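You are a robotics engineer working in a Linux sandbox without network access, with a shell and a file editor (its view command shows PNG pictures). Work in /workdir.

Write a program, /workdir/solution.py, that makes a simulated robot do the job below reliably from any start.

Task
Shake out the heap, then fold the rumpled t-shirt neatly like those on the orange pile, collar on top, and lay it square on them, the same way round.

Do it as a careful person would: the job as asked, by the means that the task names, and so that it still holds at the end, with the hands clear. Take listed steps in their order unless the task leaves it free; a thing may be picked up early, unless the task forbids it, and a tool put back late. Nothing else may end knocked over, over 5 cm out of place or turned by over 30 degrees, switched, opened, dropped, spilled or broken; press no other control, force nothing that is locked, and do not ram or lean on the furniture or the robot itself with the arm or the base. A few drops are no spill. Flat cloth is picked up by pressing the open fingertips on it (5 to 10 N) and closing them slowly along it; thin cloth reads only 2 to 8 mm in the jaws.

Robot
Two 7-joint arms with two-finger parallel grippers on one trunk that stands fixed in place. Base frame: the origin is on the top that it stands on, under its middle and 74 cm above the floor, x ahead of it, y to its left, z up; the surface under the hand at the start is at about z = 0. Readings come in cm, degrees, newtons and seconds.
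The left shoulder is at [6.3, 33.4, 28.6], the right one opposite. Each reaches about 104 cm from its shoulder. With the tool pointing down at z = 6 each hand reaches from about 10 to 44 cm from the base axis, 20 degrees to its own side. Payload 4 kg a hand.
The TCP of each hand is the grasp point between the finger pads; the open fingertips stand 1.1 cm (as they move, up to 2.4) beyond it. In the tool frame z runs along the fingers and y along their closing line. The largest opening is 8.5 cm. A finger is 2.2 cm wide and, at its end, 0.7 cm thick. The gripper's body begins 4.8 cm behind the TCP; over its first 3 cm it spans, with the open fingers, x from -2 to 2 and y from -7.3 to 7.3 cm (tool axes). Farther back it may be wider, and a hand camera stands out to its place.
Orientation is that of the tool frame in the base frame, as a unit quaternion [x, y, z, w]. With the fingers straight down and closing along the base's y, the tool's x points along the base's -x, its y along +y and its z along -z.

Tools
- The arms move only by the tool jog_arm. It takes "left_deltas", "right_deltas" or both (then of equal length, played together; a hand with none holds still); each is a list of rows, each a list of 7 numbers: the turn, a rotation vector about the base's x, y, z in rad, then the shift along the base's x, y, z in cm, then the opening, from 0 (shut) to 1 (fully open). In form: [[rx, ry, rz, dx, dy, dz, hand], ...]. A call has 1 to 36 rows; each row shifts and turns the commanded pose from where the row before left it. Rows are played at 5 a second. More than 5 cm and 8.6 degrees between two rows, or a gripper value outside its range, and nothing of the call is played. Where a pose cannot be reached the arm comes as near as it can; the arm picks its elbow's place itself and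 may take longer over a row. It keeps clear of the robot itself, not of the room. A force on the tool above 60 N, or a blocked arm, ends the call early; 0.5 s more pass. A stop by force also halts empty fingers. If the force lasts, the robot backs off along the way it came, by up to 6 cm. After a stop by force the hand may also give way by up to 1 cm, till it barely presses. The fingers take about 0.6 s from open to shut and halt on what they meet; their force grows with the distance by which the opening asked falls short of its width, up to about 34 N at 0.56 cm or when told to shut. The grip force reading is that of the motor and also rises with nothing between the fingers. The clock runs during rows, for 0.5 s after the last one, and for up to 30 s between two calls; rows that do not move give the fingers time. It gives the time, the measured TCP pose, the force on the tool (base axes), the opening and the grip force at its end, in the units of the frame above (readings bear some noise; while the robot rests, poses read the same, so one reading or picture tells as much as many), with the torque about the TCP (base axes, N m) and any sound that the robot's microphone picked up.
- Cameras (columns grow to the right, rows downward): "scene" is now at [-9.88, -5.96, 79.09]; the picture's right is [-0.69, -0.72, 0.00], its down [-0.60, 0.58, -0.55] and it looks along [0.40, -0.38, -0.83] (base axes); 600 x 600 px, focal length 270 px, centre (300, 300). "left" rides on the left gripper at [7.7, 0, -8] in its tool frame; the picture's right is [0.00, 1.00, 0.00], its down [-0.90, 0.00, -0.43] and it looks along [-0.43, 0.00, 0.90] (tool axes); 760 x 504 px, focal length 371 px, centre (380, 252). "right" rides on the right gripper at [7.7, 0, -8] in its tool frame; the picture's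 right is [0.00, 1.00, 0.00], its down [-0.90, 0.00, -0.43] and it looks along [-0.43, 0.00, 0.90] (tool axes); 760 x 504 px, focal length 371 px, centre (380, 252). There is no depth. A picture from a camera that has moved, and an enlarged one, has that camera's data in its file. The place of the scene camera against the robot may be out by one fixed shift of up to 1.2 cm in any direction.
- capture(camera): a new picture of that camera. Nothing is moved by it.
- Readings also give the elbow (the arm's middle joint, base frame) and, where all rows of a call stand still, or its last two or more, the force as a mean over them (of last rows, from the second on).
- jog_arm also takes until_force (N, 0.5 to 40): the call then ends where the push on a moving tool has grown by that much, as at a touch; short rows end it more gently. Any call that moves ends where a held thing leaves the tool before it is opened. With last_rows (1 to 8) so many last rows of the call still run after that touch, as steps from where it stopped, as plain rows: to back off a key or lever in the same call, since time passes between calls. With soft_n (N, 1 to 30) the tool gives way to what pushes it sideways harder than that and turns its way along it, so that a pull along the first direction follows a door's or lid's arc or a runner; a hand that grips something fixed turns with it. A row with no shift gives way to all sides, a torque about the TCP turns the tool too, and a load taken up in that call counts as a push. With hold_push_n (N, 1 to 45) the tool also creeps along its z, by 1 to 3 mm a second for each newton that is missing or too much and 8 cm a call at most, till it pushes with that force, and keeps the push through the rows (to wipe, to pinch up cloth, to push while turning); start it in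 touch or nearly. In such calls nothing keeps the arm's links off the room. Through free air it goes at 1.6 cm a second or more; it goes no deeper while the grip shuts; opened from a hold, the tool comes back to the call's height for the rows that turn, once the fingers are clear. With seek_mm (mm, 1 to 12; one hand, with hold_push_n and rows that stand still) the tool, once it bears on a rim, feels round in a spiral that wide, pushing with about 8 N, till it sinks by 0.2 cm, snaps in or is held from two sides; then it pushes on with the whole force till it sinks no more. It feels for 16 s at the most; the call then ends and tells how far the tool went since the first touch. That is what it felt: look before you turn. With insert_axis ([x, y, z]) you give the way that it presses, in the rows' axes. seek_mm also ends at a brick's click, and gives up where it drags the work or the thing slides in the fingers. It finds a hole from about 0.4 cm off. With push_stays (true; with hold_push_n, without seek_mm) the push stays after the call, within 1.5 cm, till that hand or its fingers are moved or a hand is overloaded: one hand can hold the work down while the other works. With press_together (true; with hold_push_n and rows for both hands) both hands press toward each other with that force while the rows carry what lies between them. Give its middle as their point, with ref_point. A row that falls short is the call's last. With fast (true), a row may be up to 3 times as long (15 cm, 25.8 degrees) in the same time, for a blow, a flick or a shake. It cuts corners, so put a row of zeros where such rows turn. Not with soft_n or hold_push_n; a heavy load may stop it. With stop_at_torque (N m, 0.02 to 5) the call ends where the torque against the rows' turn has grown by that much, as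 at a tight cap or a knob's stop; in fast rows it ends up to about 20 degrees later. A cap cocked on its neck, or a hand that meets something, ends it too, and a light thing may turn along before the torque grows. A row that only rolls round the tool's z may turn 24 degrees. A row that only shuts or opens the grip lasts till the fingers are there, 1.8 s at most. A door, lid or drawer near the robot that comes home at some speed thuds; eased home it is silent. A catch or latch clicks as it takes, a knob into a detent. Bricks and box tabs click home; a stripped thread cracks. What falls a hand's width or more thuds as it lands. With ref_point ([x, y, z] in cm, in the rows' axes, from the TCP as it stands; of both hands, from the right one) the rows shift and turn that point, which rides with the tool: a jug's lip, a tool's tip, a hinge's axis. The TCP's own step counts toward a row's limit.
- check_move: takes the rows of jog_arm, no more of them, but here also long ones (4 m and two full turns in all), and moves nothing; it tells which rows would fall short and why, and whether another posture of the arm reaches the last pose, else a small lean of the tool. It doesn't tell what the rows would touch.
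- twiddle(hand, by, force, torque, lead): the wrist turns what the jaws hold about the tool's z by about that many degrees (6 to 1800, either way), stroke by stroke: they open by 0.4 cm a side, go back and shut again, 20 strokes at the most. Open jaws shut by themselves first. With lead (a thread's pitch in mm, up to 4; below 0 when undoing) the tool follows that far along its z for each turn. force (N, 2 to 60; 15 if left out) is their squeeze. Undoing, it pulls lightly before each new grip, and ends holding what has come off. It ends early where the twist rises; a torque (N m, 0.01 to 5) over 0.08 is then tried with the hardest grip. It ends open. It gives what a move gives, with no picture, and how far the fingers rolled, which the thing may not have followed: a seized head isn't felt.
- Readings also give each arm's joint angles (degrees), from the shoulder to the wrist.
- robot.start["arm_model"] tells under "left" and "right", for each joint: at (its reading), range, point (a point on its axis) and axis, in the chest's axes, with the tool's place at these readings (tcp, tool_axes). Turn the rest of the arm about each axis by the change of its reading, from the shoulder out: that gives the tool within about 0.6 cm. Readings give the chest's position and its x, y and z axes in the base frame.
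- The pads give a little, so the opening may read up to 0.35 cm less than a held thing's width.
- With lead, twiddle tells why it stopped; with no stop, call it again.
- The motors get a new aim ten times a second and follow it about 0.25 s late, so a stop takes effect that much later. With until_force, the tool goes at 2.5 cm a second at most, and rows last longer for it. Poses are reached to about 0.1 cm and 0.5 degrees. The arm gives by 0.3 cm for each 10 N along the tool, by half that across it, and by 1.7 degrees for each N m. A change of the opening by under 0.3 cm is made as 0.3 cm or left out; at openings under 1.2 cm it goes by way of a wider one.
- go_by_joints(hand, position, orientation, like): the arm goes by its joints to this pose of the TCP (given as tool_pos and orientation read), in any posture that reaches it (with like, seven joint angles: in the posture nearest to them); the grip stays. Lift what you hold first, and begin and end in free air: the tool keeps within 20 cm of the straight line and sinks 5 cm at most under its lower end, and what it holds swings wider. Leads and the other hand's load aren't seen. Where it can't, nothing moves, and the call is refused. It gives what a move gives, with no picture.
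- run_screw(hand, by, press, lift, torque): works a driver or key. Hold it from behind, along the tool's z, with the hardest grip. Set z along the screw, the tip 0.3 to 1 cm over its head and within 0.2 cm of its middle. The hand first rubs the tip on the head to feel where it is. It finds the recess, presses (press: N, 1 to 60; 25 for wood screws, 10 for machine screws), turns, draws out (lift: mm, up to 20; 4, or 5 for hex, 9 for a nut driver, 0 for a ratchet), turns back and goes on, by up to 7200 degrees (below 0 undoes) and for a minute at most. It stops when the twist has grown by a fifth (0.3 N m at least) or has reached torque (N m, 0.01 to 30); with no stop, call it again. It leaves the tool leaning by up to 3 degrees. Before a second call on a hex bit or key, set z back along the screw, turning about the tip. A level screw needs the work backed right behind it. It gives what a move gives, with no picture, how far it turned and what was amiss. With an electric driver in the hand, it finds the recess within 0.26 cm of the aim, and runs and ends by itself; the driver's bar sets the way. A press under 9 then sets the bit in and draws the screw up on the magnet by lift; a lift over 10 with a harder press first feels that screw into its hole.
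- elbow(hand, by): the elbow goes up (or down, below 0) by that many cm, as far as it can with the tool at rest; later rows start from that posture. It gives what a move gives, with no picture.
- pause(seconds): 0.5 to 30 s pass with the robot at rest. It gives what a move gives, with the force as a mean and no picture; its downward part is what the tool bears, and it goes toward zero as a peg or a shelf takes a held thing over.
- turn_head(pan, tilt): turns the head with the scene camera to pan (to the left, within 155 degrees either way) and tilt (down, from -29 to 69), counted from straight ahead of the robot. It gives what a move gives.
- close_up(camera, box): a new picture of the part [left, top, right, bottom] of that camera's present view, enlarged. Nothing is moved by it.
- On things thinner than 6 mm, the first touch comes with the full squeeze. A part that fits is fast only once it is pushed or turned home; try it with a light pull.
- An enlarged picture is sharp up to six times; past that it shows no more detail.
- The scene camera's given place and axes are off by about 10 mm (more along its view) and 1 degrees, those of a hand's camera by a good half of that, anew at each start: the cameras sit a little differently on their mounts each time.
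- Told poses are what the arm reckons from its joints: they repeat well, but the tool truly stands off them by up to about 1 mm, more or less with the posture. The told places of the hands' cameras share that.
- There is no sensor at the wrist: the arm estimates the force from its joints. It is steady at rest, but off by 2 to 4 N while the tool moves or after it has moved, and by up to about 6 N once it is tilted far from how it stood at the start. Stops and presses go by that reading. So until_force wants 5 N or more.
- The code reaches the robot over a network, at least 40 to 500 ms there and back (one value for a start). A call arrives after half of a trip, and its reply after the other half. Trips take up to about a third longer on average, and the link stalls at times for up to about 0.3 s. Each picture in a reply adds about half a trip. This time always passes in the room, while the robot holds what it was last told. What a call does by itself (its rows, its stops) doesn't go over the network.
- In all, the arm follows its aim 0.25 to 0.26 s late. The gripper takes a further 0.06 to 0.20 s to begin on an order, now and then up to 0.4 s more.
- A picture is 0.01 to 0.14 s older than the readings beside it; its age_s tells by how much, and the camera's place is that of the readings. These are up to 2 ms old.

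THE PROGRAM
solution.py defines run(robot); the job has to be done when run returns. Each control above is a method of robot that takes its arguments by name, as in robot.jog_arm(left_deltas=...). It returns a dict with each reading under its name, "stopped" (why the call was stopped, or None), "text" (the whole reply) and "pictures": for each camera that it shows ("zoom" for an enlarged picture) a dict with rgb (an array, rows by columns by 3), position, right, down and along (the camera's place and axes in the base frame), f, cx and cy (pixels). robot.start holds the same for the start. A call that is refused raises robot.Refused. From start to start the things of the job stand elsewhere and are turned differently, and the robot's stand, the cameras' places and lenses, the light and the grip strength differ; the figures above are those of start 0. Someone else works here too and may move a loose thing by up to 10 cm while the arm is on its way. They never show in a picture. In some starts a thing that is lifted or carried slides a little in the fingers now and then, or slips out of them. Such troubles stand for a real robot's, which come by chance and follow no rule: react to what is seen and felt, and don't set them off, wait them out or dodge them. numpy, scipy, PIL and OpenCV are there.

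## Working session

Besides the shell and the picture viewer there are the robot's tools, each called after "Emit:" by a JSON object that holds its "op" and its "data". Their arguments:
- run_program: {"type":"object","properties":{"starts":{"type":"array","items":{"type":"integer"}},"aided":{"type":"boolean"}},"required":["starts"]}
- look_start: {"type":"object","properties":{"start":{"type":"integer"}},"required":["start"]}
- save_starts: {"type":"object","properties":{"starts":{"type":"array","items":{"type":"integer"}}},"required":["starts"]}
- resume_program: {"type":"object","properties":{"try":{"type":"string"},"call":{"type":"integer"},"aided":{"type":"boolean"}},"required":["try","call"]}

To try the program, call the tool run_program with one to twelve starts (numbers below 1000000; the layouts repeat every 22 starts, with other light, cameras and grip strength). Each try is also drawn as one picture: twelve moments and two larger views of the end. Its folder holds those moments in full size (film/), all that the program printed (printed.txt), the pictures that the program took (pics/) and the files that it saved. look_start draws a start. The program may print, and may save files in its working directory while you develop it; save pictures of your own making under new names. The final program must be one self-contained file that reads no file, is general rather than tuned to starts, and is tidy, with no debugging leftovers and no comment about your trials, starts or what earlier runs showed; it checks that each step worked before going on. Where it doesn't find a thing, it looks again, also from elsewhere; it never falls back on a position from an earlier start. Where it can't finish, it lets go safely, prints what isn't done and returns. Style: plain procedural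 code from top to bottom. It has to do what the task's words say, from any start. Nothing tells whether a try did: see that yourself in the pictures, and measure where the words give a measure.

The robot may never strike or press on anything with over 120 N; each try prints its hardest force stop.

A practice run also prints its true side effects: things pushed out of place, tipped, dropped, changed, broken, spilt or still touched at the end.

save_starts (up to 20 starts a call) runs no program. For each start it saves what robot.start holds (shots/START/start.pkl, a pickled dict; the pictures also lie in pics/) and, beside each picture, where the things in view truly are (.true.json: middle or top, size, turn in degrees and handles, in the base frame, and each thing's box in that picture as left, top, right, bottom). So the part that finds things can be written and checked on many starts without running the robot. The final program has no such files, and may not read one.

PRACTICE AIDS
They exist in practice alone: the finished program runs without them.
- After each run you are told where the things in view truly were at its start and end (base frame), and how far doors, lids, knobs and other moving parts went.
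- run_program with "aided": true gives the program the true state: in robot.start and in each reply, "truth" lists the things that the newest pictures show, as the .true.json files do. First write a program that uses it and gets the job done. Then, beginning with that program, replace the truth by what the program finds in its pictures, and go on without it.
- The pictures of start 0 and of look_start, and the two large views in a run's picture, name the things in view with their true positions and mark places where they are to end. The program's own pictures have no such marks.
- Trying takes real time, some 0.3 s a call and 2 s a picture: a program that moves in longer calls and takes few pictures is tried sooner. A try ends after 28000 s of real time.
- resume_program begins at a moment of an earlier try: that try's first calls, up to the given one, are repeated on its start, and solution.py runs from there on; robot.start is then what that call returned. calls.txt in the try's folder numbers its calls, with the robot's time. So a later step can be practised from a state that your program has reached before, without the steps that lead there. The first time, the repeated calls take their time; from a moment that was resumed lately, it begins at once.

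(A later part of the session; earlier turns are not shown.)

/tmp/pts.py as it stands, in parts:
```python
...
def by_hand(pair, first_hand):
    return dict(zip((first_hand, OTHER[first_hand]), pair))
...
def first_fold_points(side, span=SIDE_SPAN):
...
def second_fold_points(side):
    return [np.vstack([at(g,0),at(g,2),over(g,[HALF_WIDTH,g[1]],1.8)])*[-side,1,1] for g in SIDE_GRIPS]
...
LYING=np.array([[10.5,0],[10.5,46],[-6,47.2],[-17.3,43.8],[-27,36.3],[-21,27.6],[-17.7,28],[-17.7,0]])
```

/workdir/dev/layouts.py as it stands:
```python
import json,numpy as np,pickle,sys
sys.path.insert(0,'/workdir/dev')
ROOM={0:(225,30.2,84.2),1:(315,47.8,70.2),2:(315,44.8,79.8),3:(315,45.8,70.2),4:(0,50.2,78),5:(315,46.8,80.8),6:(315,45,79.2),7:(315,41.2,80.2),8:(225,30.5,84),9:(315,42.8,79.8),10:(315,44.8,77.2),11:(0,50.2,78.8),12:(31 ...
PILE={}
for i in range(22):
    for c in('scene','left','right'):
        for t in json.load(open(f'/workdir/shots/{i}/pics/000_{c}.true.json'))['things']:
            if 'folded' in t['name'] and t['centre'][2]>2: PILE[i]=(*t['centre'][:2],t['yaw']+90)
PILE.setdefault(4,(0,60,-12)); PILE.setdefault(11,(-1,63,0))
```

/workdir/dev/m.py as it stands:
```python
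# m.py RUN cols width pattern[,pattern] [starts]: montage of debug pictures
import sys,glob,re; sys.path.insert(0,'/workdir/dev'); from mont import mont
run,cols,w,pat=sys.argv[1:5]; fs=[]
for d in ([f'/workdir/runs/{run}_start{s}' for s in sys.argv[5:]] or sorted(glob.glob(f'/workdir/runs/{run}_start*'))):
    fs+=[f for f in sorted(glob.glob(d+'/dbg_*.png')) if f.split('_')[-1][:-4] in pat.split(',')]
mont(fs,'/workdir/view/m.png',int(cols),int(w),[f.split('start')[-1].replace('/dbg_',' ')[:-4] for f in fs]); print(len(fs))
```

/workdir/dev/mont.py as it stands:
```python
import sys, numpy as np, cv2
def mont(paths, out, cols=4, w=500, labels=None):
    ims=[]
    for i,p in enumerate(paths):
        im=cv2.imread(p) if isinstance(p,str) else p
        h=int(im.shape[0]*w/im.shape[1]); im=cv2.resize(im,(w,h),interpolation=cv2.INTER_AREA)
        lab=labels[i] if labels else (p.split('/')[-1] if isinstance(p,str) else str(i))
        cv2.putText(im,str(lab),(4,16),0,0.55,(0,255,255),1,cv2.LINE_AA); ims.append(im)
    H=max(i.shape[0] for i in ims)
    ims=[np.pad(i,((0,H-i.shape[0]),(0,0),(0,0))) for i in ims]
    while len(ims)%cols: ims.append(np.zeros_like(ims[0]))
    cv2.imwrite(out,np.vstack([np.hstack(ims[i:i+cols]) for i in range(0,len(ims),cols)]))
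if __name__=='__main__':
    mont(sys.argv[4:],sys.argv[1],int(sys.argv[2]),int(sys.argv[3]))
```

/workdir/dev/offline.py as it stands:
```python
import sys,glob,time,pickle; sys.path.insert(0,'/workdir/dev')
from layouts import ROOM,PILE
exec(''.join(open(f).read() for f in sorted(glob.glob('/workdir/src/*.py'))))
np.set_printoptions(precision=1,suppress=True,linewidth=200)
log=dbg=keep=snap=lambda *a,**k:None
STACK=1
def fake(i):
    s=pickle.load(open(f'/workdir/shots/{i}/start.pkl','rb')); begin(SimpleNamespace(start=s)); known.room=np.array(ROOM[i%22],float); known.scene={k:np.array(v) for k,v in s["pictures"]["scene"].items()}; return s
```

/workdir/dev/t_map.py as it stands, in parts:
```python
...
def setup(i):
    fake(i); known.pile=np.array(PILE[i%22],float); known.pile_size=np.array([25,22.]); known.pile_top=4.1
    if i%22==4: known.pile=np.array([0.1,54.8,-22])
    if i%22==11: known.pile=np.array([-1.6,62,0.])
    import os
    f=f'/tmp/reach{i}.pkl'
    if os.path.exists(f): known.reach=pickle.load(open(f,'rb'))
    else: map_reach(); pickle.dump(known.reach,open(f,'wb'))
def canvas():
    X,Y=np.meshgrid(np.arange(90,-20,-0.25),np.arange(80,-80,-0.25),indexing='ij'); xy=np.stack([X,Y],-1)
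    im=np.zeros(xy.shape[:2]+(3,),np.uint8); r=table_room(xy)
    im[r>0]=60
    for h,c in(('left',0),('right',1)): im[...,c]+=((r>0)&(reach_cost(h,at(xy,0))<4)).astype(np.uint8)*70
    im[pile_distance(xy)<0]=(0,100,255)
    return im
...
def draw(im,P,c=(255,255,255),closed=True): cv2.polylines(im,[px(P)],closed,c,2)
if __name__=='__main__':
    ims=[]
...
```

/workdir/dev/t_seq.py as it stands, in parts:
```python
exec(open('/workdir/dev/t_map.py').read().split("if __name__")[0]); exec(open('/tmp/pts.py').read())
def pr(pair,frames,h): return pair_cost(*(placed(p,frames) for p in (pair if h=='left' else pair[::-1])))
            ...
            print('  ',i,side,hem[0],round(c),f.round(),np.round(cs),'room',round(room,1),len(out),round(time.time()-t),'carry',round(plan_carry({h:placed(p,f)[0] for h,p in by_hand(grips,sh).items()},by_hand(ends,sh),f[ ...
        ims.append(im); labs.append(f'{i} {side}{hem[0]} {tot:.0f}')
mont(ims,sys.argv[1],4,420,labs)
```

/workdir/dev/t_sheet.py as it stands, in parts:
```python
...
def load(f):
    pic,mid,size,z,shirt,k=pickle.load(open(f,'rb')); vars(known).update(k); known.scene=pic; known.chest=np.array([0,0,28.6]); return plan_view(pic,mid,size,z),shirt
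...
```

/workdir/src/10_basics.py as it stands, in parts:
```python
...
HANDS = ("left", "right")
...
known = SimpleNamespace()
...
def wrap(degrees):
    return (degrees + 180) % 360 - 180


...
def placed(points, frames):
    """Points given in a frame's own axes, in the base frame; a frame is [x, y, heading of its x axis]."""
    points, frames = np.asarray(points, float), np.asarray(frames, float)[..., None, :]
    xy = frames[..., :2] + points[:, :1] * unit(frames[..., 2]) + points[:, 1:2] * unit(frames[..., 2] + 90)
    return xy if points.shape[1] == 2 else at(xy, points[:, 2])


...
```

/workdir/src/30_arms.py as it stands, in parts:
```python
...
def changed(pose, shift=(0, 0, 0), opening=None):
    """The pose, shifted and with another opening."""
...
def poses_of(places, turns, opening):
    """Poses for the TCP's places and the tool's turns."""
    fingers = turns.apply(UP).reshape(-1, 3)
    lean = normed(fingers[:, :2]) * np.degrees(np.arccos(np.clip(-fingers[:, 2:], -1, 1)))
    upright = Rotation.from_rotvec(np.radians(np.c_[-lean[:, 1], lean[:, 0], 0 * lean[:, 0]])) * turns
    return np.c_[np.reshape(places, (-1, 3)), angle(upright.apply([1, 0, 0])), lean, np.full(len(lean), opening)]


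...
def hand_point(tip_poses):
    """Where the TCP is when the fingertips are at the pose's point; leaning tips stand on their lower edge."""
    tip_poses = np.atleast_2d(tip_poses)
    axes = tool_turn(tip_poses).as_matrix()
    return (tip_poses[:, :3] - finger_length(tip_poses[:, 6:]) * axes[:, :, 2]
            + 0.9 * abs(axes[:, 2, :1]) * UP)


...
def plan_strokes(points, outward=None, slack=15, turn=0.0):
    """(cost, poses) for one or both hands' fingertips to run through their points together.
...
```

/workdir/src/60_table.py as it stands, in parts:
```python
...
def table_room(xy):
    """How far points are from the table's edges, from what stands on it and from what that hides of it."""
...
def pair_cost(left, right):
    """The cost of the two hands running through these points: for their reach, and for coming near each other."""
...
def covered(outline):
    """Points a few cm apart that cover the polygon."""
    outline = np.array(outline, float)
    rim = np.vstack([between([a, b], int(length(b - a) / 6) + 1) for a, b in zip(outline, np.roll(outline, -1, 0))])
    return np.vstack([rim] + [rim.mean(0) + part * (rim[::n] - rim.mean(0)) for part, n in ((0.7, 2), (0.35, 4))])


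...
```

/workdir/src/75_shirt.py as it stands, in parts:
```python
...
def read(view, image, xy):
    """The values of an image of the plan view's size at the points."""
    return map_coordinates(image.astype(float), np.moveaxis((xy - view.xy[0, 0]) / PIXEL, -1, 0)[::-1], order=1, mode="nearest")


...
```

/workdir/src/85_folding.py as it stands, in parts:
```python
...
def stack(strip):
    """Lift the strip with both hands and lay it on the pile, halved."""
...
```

View /workdir/view/m.png

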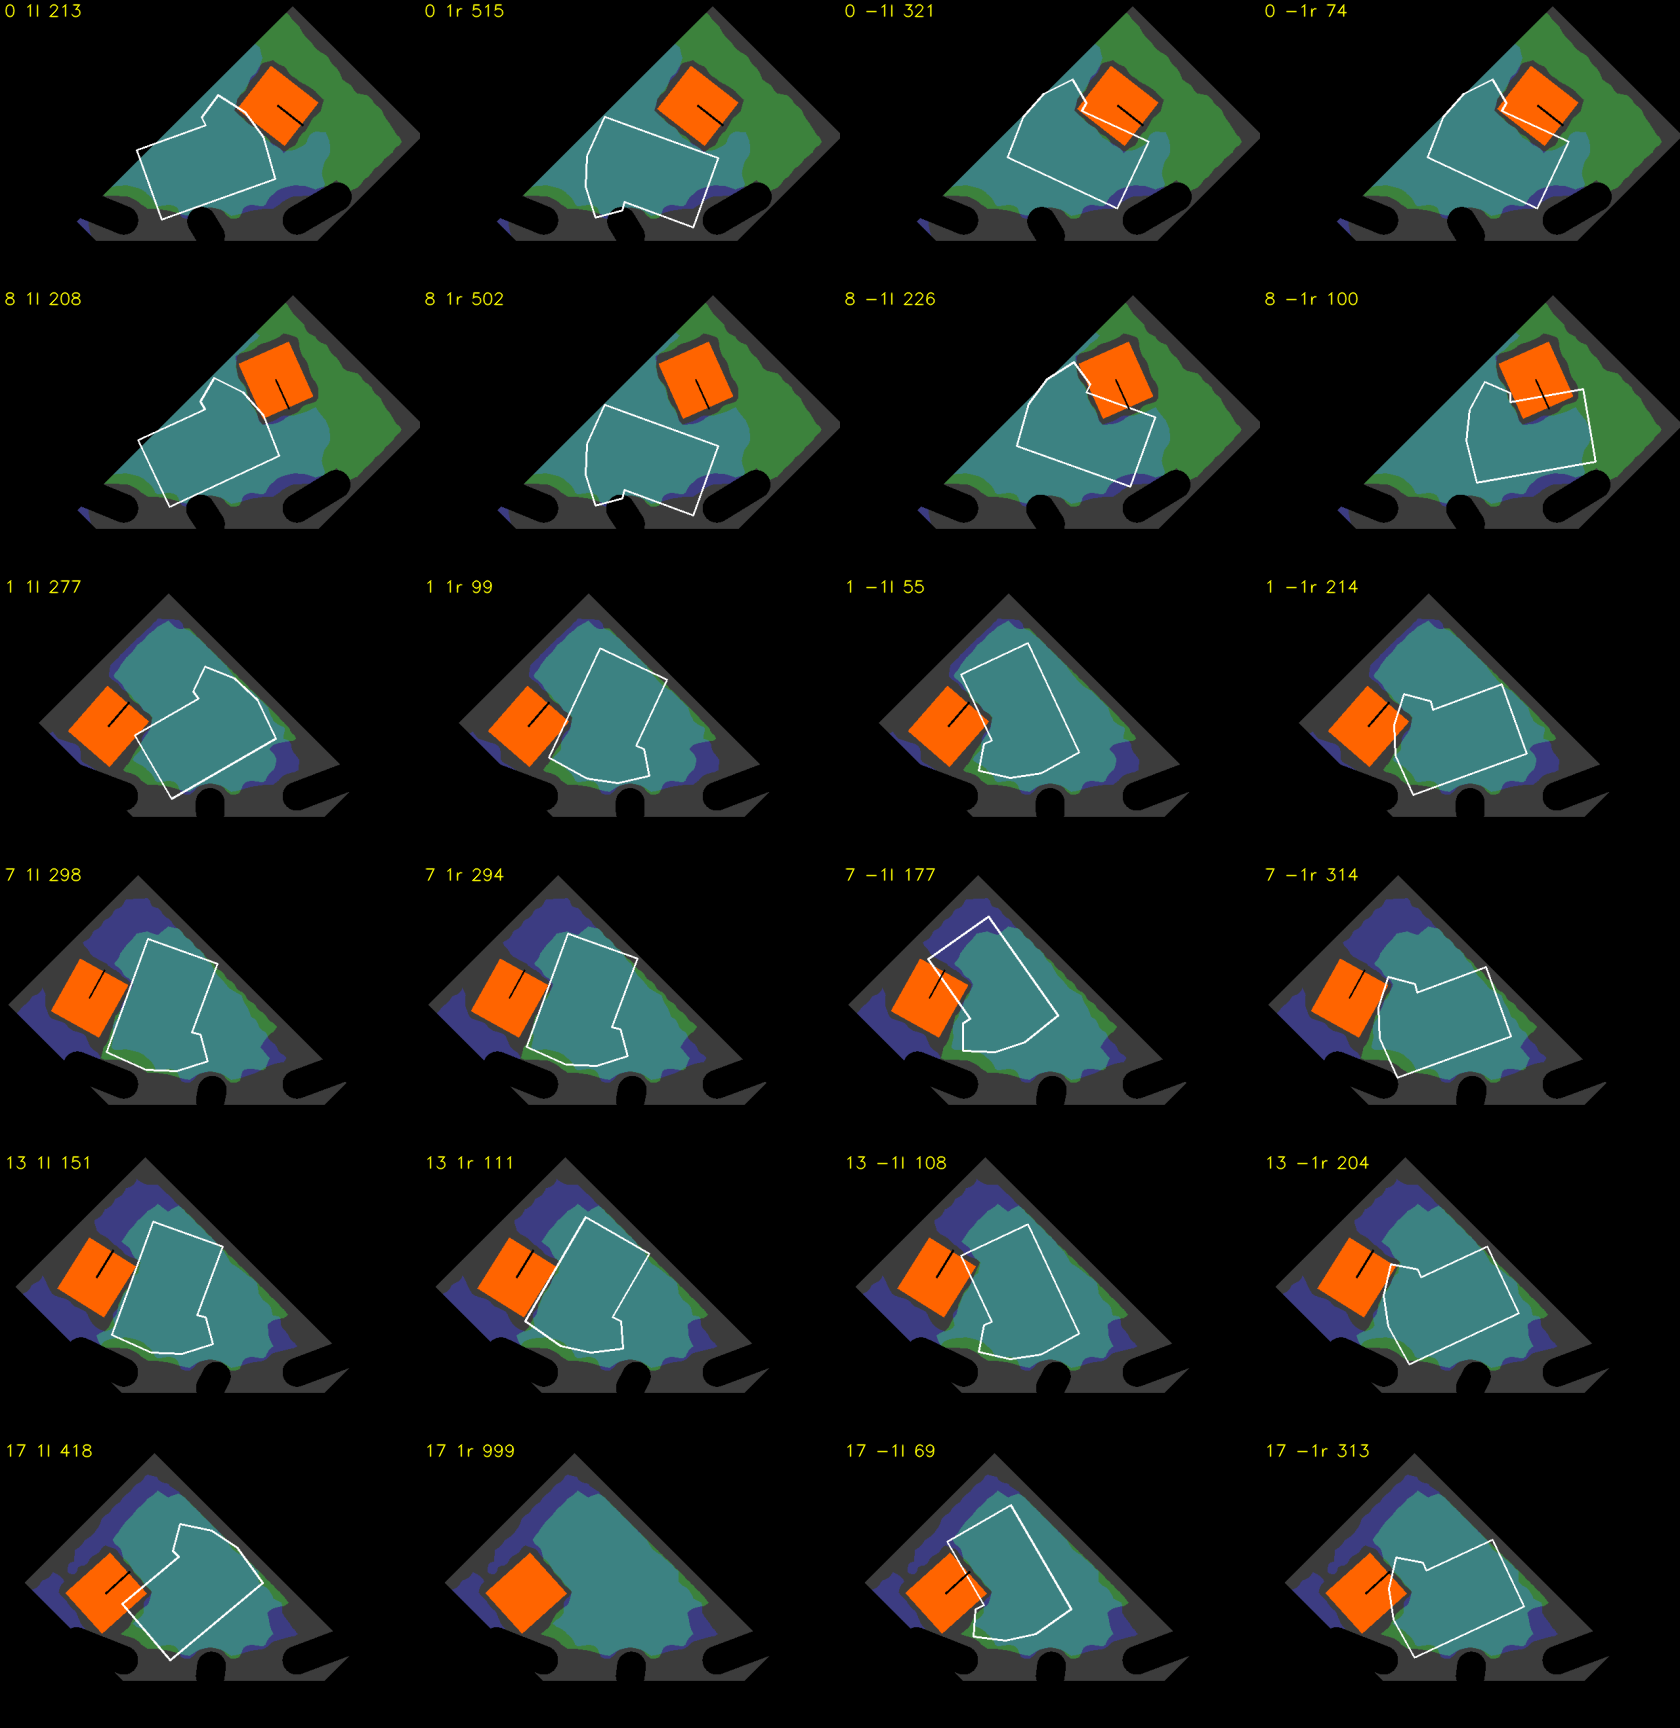

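```bash
cd /workdir; cat > dev/t_zb.py <<'E'
exec(open('/workdir/dev/t_map.py').read().split("if __name__")[0]); exec(open('/tmp/pts.py').read())
def pr(pair,frames,h): return pair_cost(*(placed(p,frames) for p in (pair if h=='left' else pair[::-1])))
def plan(pair,frame,h,outward,slack=15): return plan_strokes({k:placed(p,frame) for k,p in by_hand(pair,h).items()},frame[2]+outward,slack)[0]
ims=[];labs=[]
for i in map(int,sys.argv[2:]):
    setup(i)
    if abs(wrap(known.pile[2]-known.room[0]))>90: known.pile[2]+=180
    known.pile_size=np.array([23,21.]); known.pose={h:changed(known.pose[h],opening=0) for h in HANDS}
    allspots=np.stack(np.meshgrid(np.arange(-10,80,2.0),np.arange(-60,60,2.0),np.arange(0,360,5.0)),-1).reshape(-1,3)
    allspots=allspots[table_room(allspots)>6]
    for side in (1,-1):
      spots=allspots[table_room(placed(LYING*[side,1],allspots)).min(1)>-2]
      room=table_room(placed(covered(LYING*[side,1]),spots)).min(1); spots,room=spots[room>-2],room[room>-2]
      for hem in HANDS:
        t=time.time()
        z,b=first_fold_points(side),second_fold_points(side)
        space=3*np.maximum(4-room,0)**2
        rough=pr([p[[1,3,5,-1]] for p in z],spots,hem)+pr([p[[0,-1]] for p in b],spots,hem)+space
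        out=[]
        for k in np.argsort(rough)[:25]:
            f=spots[k]; best=min([o[0] for o in out]+[600])
            if rough[k]>best: continue
            cs=[plan([p[[0,-1]] for p in b],f,hem,90+90*side,30),plan([p[[-1,5,3,1]] for p in z],f,hem,0)]
            out.append((space[k]+sum(cs),space[k],f,cs,room[k]))
        im=canvas(); tot=999
        if out:
            tot,c,f,cs,rm=min(out,key=lambda o:o[0]); draw(im,placed(LYING*[side,1],f)); draw(im,placed([[0,0],[12,0]],known.pile),(0,0,0))
            print('  ',i,side,hem[0],f.round(),np.round(cs),'room',round(rm,1),'max',room.max().round(1),flush=True)
        ims.append(im); labs.append(f'{i} {side}{hem[0]} {tot:.0f}')
mont(ims,sys.argv[1],4,380,labs)
E
(python3 dev/t_zb.py /tmp/a.png 0 8 1 > /tmp/a.txt &  python3 dev/t_zb.py /tmp/b.png 7 17 4 > /tmp/b.txt; wait); cat /tmp/a.txt /tmp/b.txt; python3 -c "
import cv2,numpy as np
cv2.imwrite('/workdir/view/m.png',np.vstack([cv2.imread('/tmp/a.png'),cv2.imread('/tmp/b.png')]))"
```

```text
   0 1 l [ 14.  20. 210.] [ 4. 41.] room -1.3 max 1.4
   0 1 r [ 12. -22. 300.] [23. 42.] room -1.2 max 1.4
   0 -1 l [ 12. -22. 320.] [ 80. 322.] room -0.7 max 1.0
   0 -1 r [ 14. -24. 325.] [ 6. 27.] room -0.8 max 1.0
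   8 1 l [ 40.   6. 145.] [ 6. 38.] room -0.4 max 1.5
   8 1 r [ 12. -22. 295.] [11. 16.] room -0.5 max 1.5
   8 -1 l [ 18. -30. 330.] [132.  47.] room -1.2 max 1.0
   8 -1 r [ 14. -24. 325.] [ 8. 27.] room -1.0 max 1.0
   1 1 l [ 14.  14. 245.] [16. 20.] room 0.4 max 5.7
   1 1 r [58.  0. 65.] [11. 14.] room 0.7 max 5.7
   1 -1 l [ 58.  10. 105.] [ 7. 24.] room 2.4 max 5.6
   1 -1 r [ 12.  22. 255.] [ 54. 108.] room -1.2 max 5.6
   7 1 l [ 14.  24. 225.] [11. 27.] room 1.1 max 2.9
   7 1 r [ 12.  22. 240.] [17. 60.] room 1.1 max 2.9
   7 -1 l [ 56.  16. 105.] [ 7. 43.] room 1.7 max 2.9
   7 -1 r [ 32. -14.  25.] [16. 78.] room 1.8 max 2.9
   17 1 l [ 14.  16. 240.] [34. 24.] room -0.5 max 4.1
   17 1 r [ 10.  10. 265.] [12. 28.] room -0.2 max 4.1
   17 -1 l [ 58.  16. 120.] [ 6. 37.] room 3.0 max 5.0
   17 -1 r [ 26. -20.  15.] [ 5. 96.] room -1.7 max 5.0
   4 1 l [ 14.  24. 190.] [ 17. 209.] room -1.4 max 5.7
   4 1 r [ 36. -18.  15.] [209.  67.] room 2.2 max 5.7
   4 -1 l [ 36.  16. 165.] [200.  88.] room -1.8 max 3.8
   4 -1 r [ 18. -18.   0.] [ 11. 170.] room -1.9 max 3.8
```

View /workdir/view/m.png

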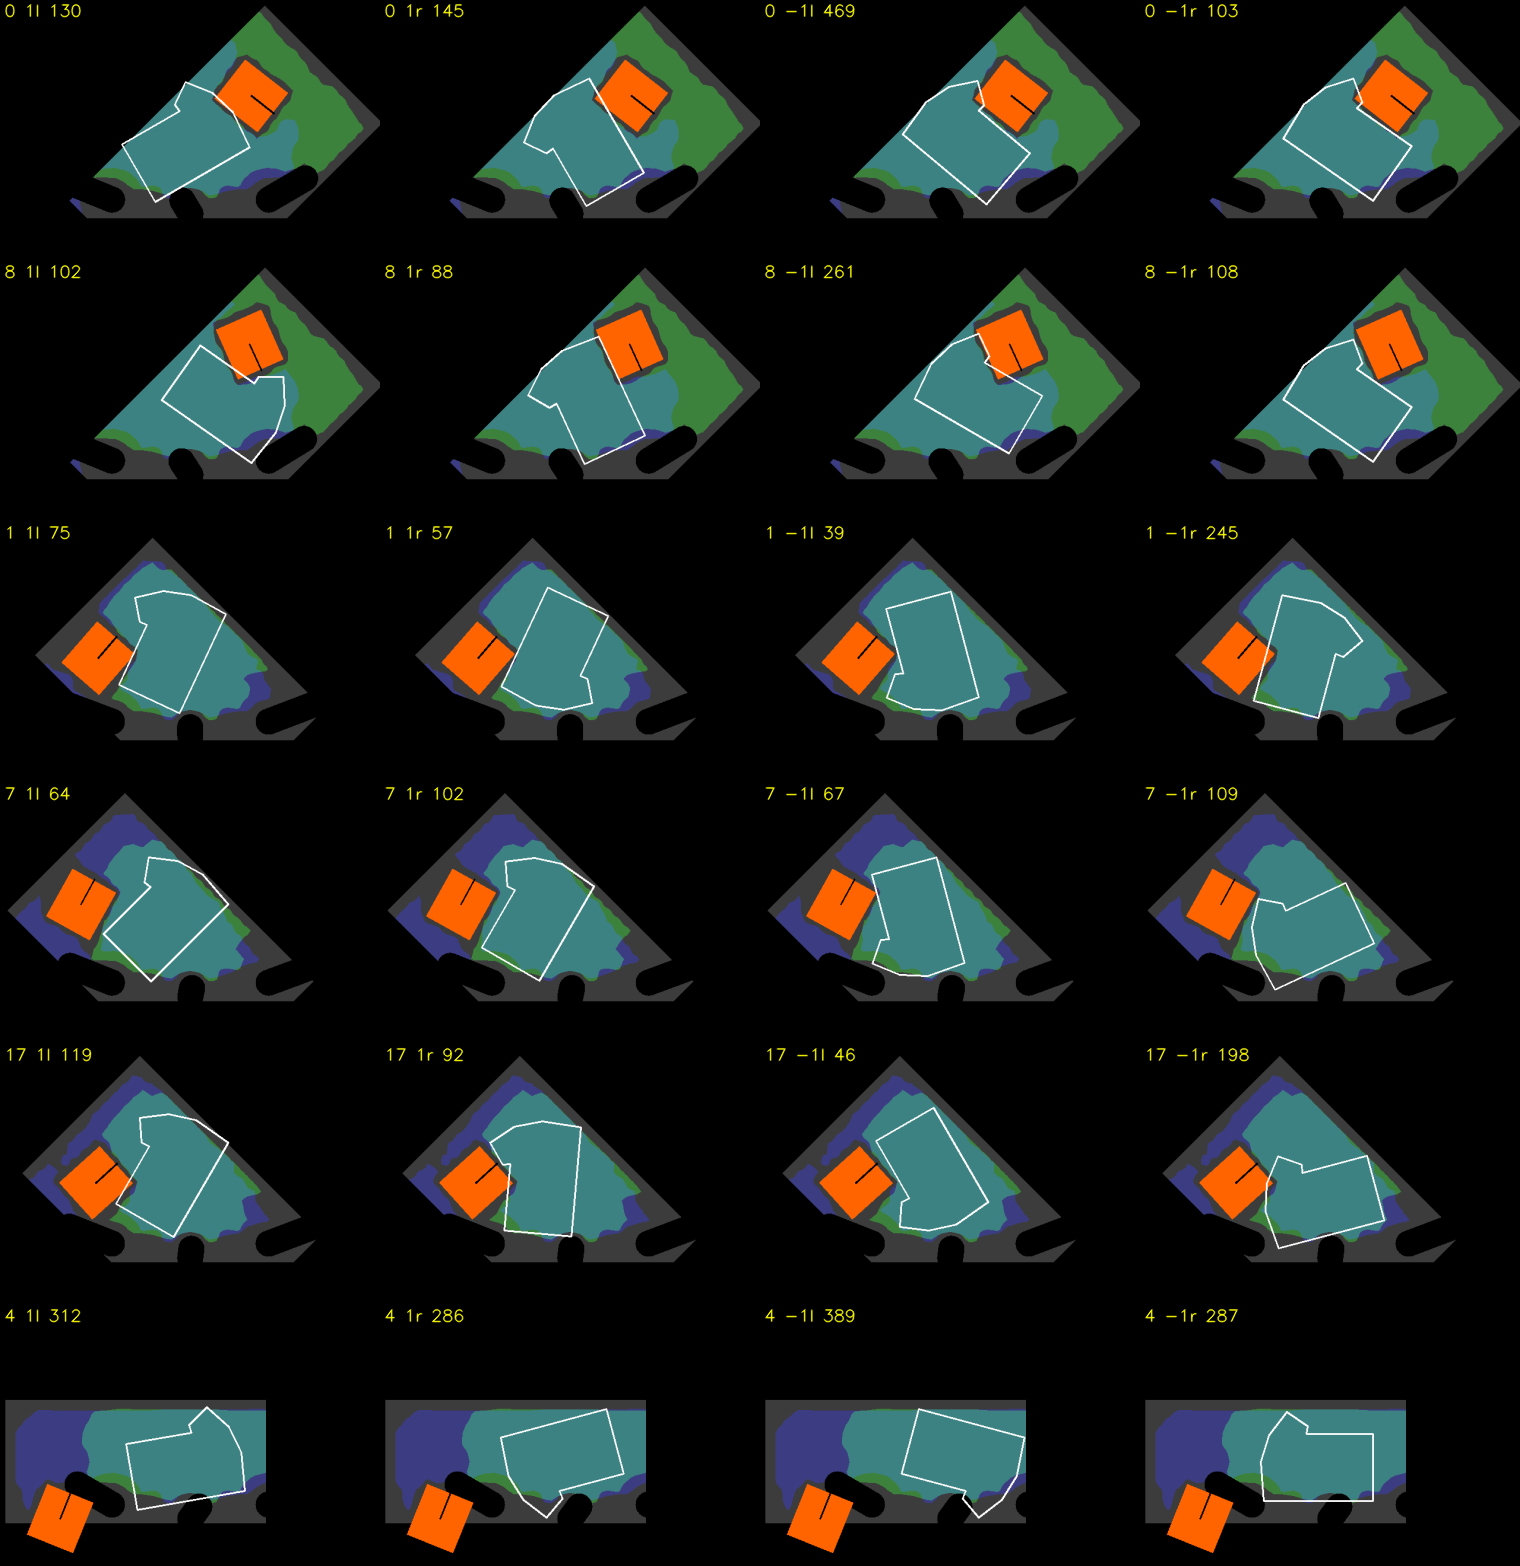

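```bash
cd /workdir; python3 dev/m.py 014 4 480 over,down 0 1 7 8 13
```

```text
10
```

View /workdir/view/m.png

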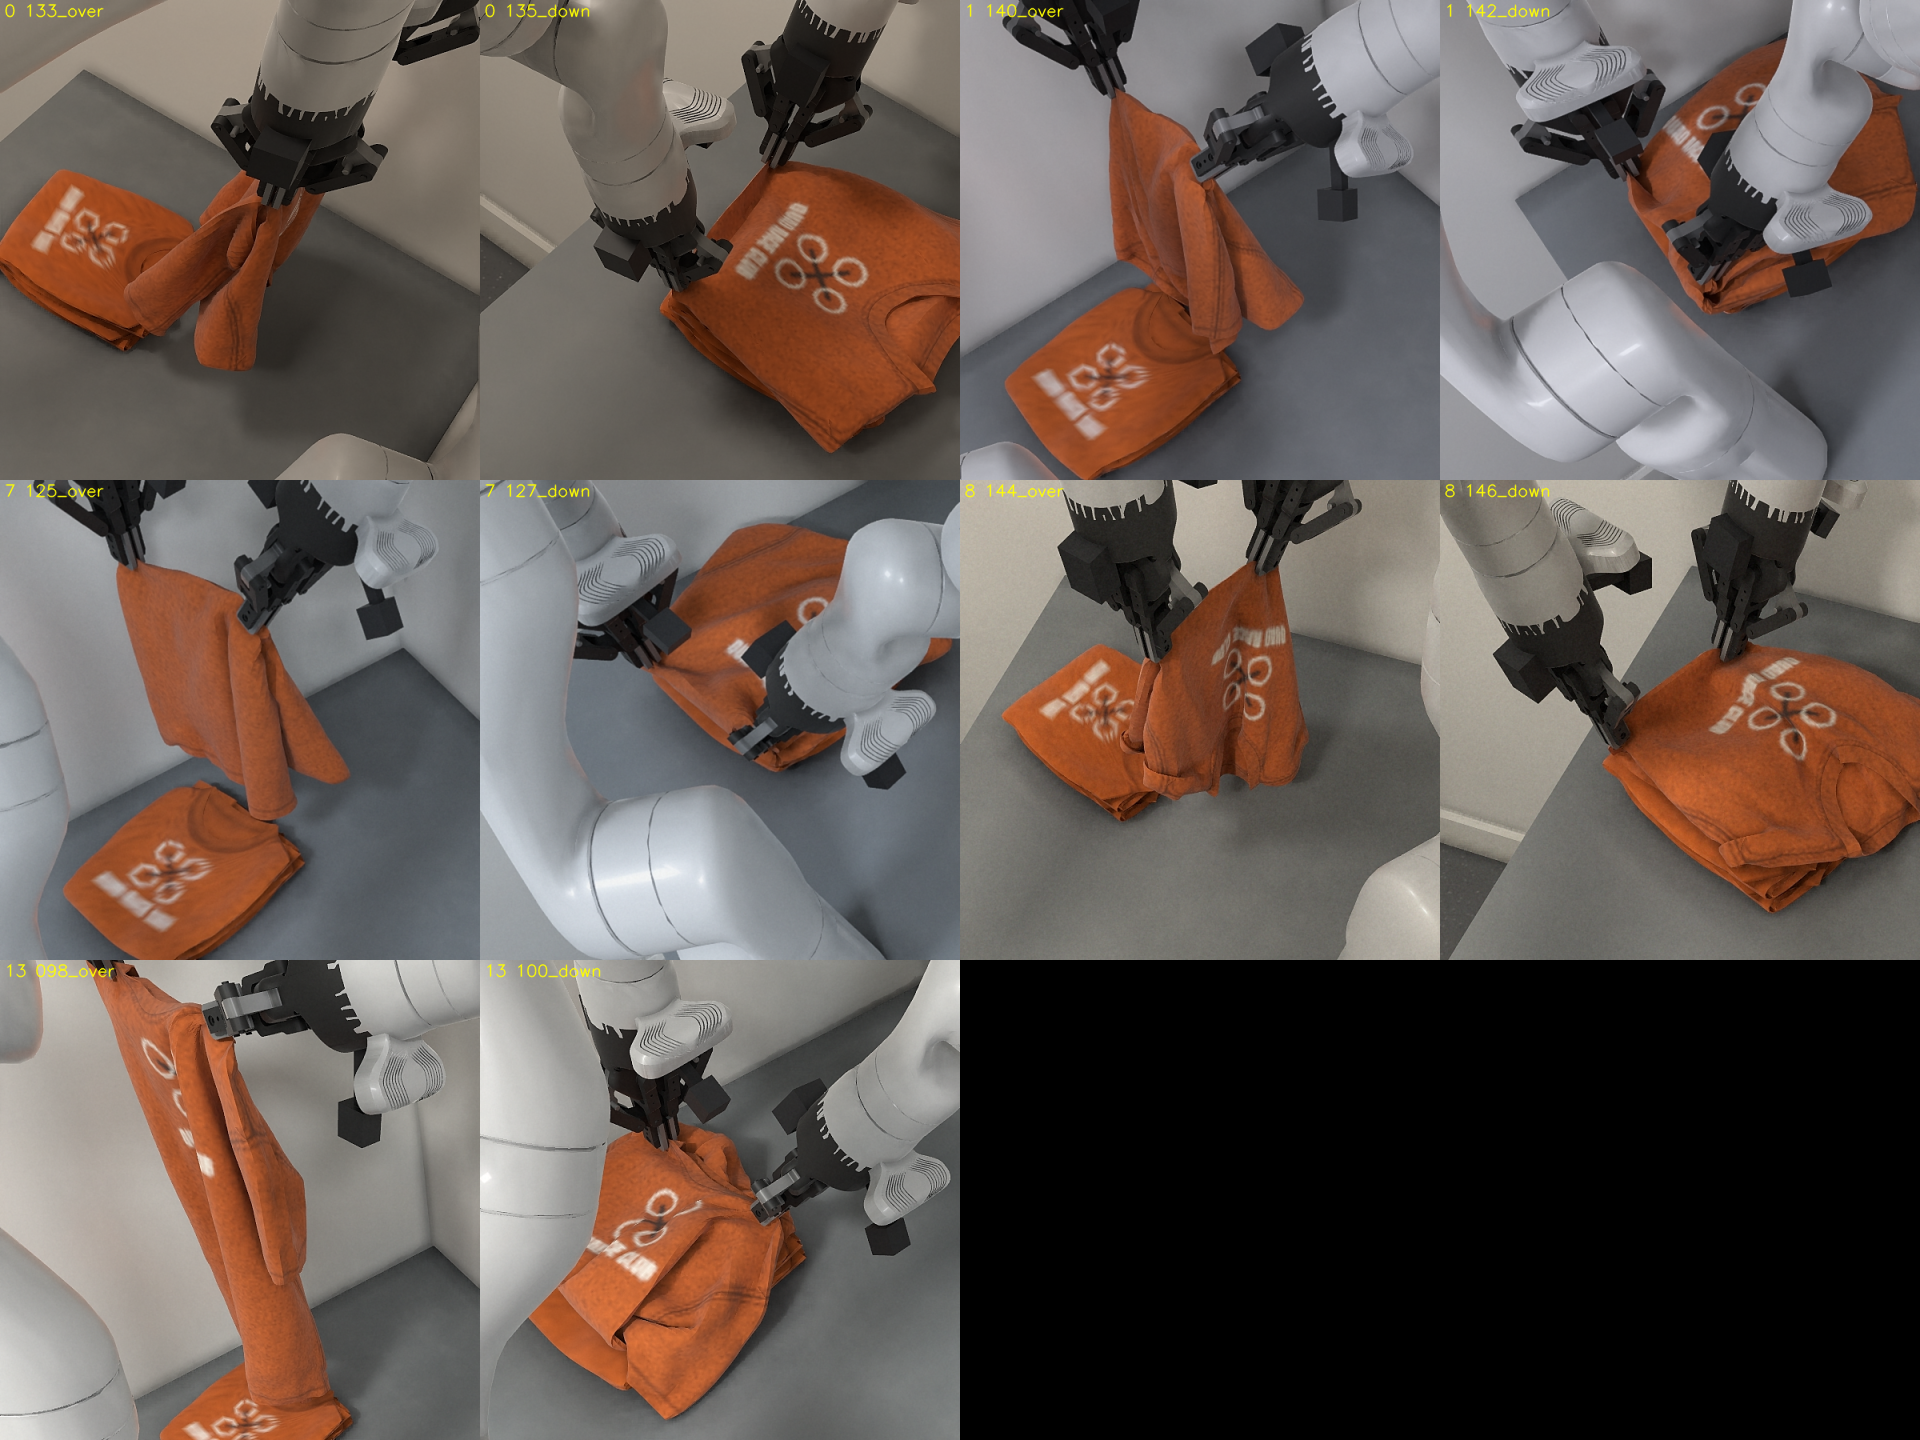

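```bash
cd /workdir; cat > /tmp/p.py <<'E'
exec(open('/workdir/dev/offline.py').read())
for s in (0,1,7,8,13):
    f=open(f'/workdir/runs/014_start{s}/calls.pkl','rb'); C=[]
    while True:
        try: C.append(pickle.load(f))
        except EOFError: break
    out=[]
    for i,(n,k,r) in enumerate(C):
        if k.get('hold_push_n'):
            o=[]
            for h in HANDS:
                if h+'_deltas' in k:
                    def tip(r):
                        p=poses_of(r[h+'_tool_pos'],Rotation.from_quat(r[h+'_orientation']),r[h+'_width'])
                        return (2*p[0,:3]-hand_point(p)[0])[2]
                    o.append(f"z{tip(C[i-1][2]):.1f}/F{C[i-1][2][h+'_force'][2]:.0f}>z{tip(r):.2f} F{r[h+'_force'][2]:.0f} w{r[h+'_width']}")
            out.append(' & '.join(o))
    print(s,'\n   '.join(out[-5:]))
E
python3 /tmp/p.py; grep -h "own \[" runs/014_start0/log.txt | tail -12 | cut -c1-200
```

```text
0 z0.6/F1>z0.21 F13 w0.24
   z0.6/F1>z0.27 F7 w0.24 & z0.6/F3>z0.35 F8 w0.52
   z0.7/F1>z0.31 F9 w0.36 & z0.6/F3>z0.37 F10 w0.36
   z0.6/F1>z0.43 F8 w0.48 & z0.7/F3>z0.54 F7 w0.4
   z0.6/F3>z0.36 F8 w0.24 & z0.7/F1>z0.26 F9 w0.24
1 z0.7/F0>z0.31 F7 w0.2
   z0.6/F-0>z0.49 F7 w0.43
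   z0.6/F-2>z0.19 F9 w0.28 & z0.5/F0>z0.18 F8 w0.28
   z0.6/F-0>z0.32 F7 w0.48 & z0.7/F2>z0.36 F7 w0.52
   z0.6/F2>z0.49 F8 w0.69 & z0.6/F0>z0.27 F9 w0.56
7 z0.6/F3>z0.20 F8 w0.24
   z0.6/F0>z0.39 F8 w0.28
   z0.5/F3>z0.20 F8 w0.48 & z0.6/F0>z0.15 F9 w0.32
   z0.6/F3>z0.39 F8 w0.6 & z0.7/F0>z0.50 F8 w0.32
   z0.6/F3>z0.19 F7 w0.24 & z0.7/F0>z0.23 F9 w0.64
8 z0.5/F-1>z0.24 F8 w0.29
   z0.6/F0>z0.48 F12 w0.24
   z0.6/F-0>z0.12 F7 w0.24 & z0.5/F0>z0.30 F9 w0.48
   z0.7/F1>z0.51 F8 w0.64 & z0.7/F2>z0.53 F9 w0.59
   z0.7/F-0>z0.03 F7 w0.33 & z0.7/F-1>z0.30 F7 w0.59
13 z0.6/F1>z0.18 F8 w0.36
   z0.6/F3>z0.18 F8 w0.31 & z0.6/F-0>z0.29 F9 w0.48
   z0.7/F2>z0.35 F8 w0.59 & z0.6/F1>z0.34 F7 w0.31
   z0.6/F2>z0.40 F8 w0.56 & z0.6/F0>z0.35 F8 w0.64
   z0.6/F1>z0.41 F8 w0.56 & z0.6/F0>z0.25 F7 w0.53
      own [[53.2, -6.8, 0.2], [51.6, 2.0, 0.0], [14.0, -8.9, 0.9], [18.1, 2.5, 0.7]] neck [6.0, -5.8, 0.2] open 0.45 top 3.7
      own [[46.7, 6.1, 17.9], [44.5, 7.2, 37.1], [12.1, -13.2, 30.3], [16.2, -11.7, 8.9]] neck [4.5, -15.0, 33.8] open 0.11 top 44.3
      own [[46.7, 6.1, 17.9], [44.5, 7.2, 37.1], [12.1, -13.2, 30.3], [16.2, -11.6, 8.9]] neck [4.5, -14.9, 33.8] open 0.11 top 44.3
      own [[52.9, -3.3, 0.2], [46.0, 4.9, 0.1], [17.1, -22.0, 0.9], [17.1, -12.1, 0.8]] neck [8.9, -22.4, 0.2] open 0.51 top 4.1
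      own [[52.9, -3.3, 0.2], [45.5, 4.1, 0.1], [17.1, -22.0, 0.8], [17.1, -12.1, 0.8]] neck [9.0, -22.6, 0.2] open 0.54 top 2.6
      own [[52.9, -3.3, 0.2], [45.5, 4.1, 0.1], [17.2, -22.0, 0.8], [17.1, -12.1, 0.8]] neck [9.0, -22.6, 0.2] open 0.54 top 2.6
      own [[51.2, -4.5, 0.2], [43.7, 3.1, 0.1], [17.4, -22.0, 0.8], [17.1, -12.1, 0.8]] neck [9.3, -22.7, 0.2] open 0.51 top 2.8
      own [[53.8, -44.1, 5.3], [35.0, -30.6, 6.8], [36.4, -36.5, 9.2], [47.1, -44.3, 10.4]] neck [37.8, -41.5, 5.9] open 0.16 top 31.1
      own [[53.8, -42.6, 5.4], [34.6, -29.1, 7.1], [36.9, -35.2, 9.2], [47.4, -43.3, 10.4]] neck [38.5, -40.4, 5.7] open 0.16 top 31.1
      own [[51.6, -42.4, 2.3], [34.9, -28.7, 3.6], [40.4, -31.8, 5.3], [51.5, -37.9, 5.5]] neck [41.6, -37.1, 4.4] open 0.33 top 8.4
      own [[51.6, -42.4, 2.3], [34.9, -28.8, 3.5], [40.3, -31.9, 5.2], [51.5, -38.0, 5.5]] neck [41.6, -37.1, 4.1] open 0.34 top 8.3
      own [[51.6, -42.4, 2.3], [34.9, -28.8, 3.5], [40.3, -31.9, 5.2], [51.5, -38.0, 5.5]] neck [41.6, -37.1, 4.2] open 0.34 top 8.3
```

```bash
cd /workdir; ls; ls src dev runs | head -150; wc -l src/*
```

```text
__pycache__
dev
pics
runs
shots
solution.py
src
start0
view
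dev:
__pycache__
devtools.py
e1.py
e2.py
e3.py
e4.py
e5.py
fakebot.py
kin.py
layouts.py
lib0.py
lib1.py
m.py
mk.sh
mont.py
offline.py
old2_75_shirt.py
old2_80_opening.py
old2_85_folding.py
old_80_opening.py
old_85_folding.py
raw.py
sum.py
t_agree.py
t_base.py
t_cal.py
t_close.py
t_corner.py
t_dry.py
t_el.py
t_fit.py
t_ik.py
t_lay.py
t_map.py
t_pile.py
t_place.py
t_plan.py
t_post.py
t_reach.py
t_room.py
t_seq.py
t_sheet.py
t_stack.py
t_stretch.py
t_sv.py
t_tail.py
t_tpl.py
t_two.py
t_z.py
t_zb.py
util.py

runs:
002_start1
004_start1
005_start0
005_start1
005_start4
005_start5
005_start7
005_start8
006_start1
006_start5
007_start5
008_start0
008_start1
008_start11
008_start13
008_start14
008_start18
008_start20
008_start3
008_start4
008_start6
008_start7
008_start8
009_start0
009_start1
009_start11
009_start13
009_start20
009_start4
009_start6
009_start7
010_start0
010_start13
010_start20
010_start4
011_start0
011_start1
011_start13
011_start17
011_start2
011_start20
011_start3
011_start4
011_start5
011_start6
011_start7
011_start8
012_start0
013_start1
014_start0
014_start1
014_start13
014_start17
014_start2
014_start20
014_start3
014_start5
014_start6
014_start7
014_start8
014_start9

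src:
10_basics.py
20_camera.py
30_arms.py
40_moves.py
50_looking.py
60_table.py
70_grips.py
75_shirt.py
80_opening.py
85_folding.py
   63 src/10_basics.py
  115 src/20_camera.py
  261 src/30_arms.py
  199 src/40_moves.py
  131 src/50_looking.py
  193 src/60_table.py
  119 src/70_grips.py
  162 src/75_shirt.py
  147 src/80_opening.py
  203 src/85_folding.py
 1593 total
```

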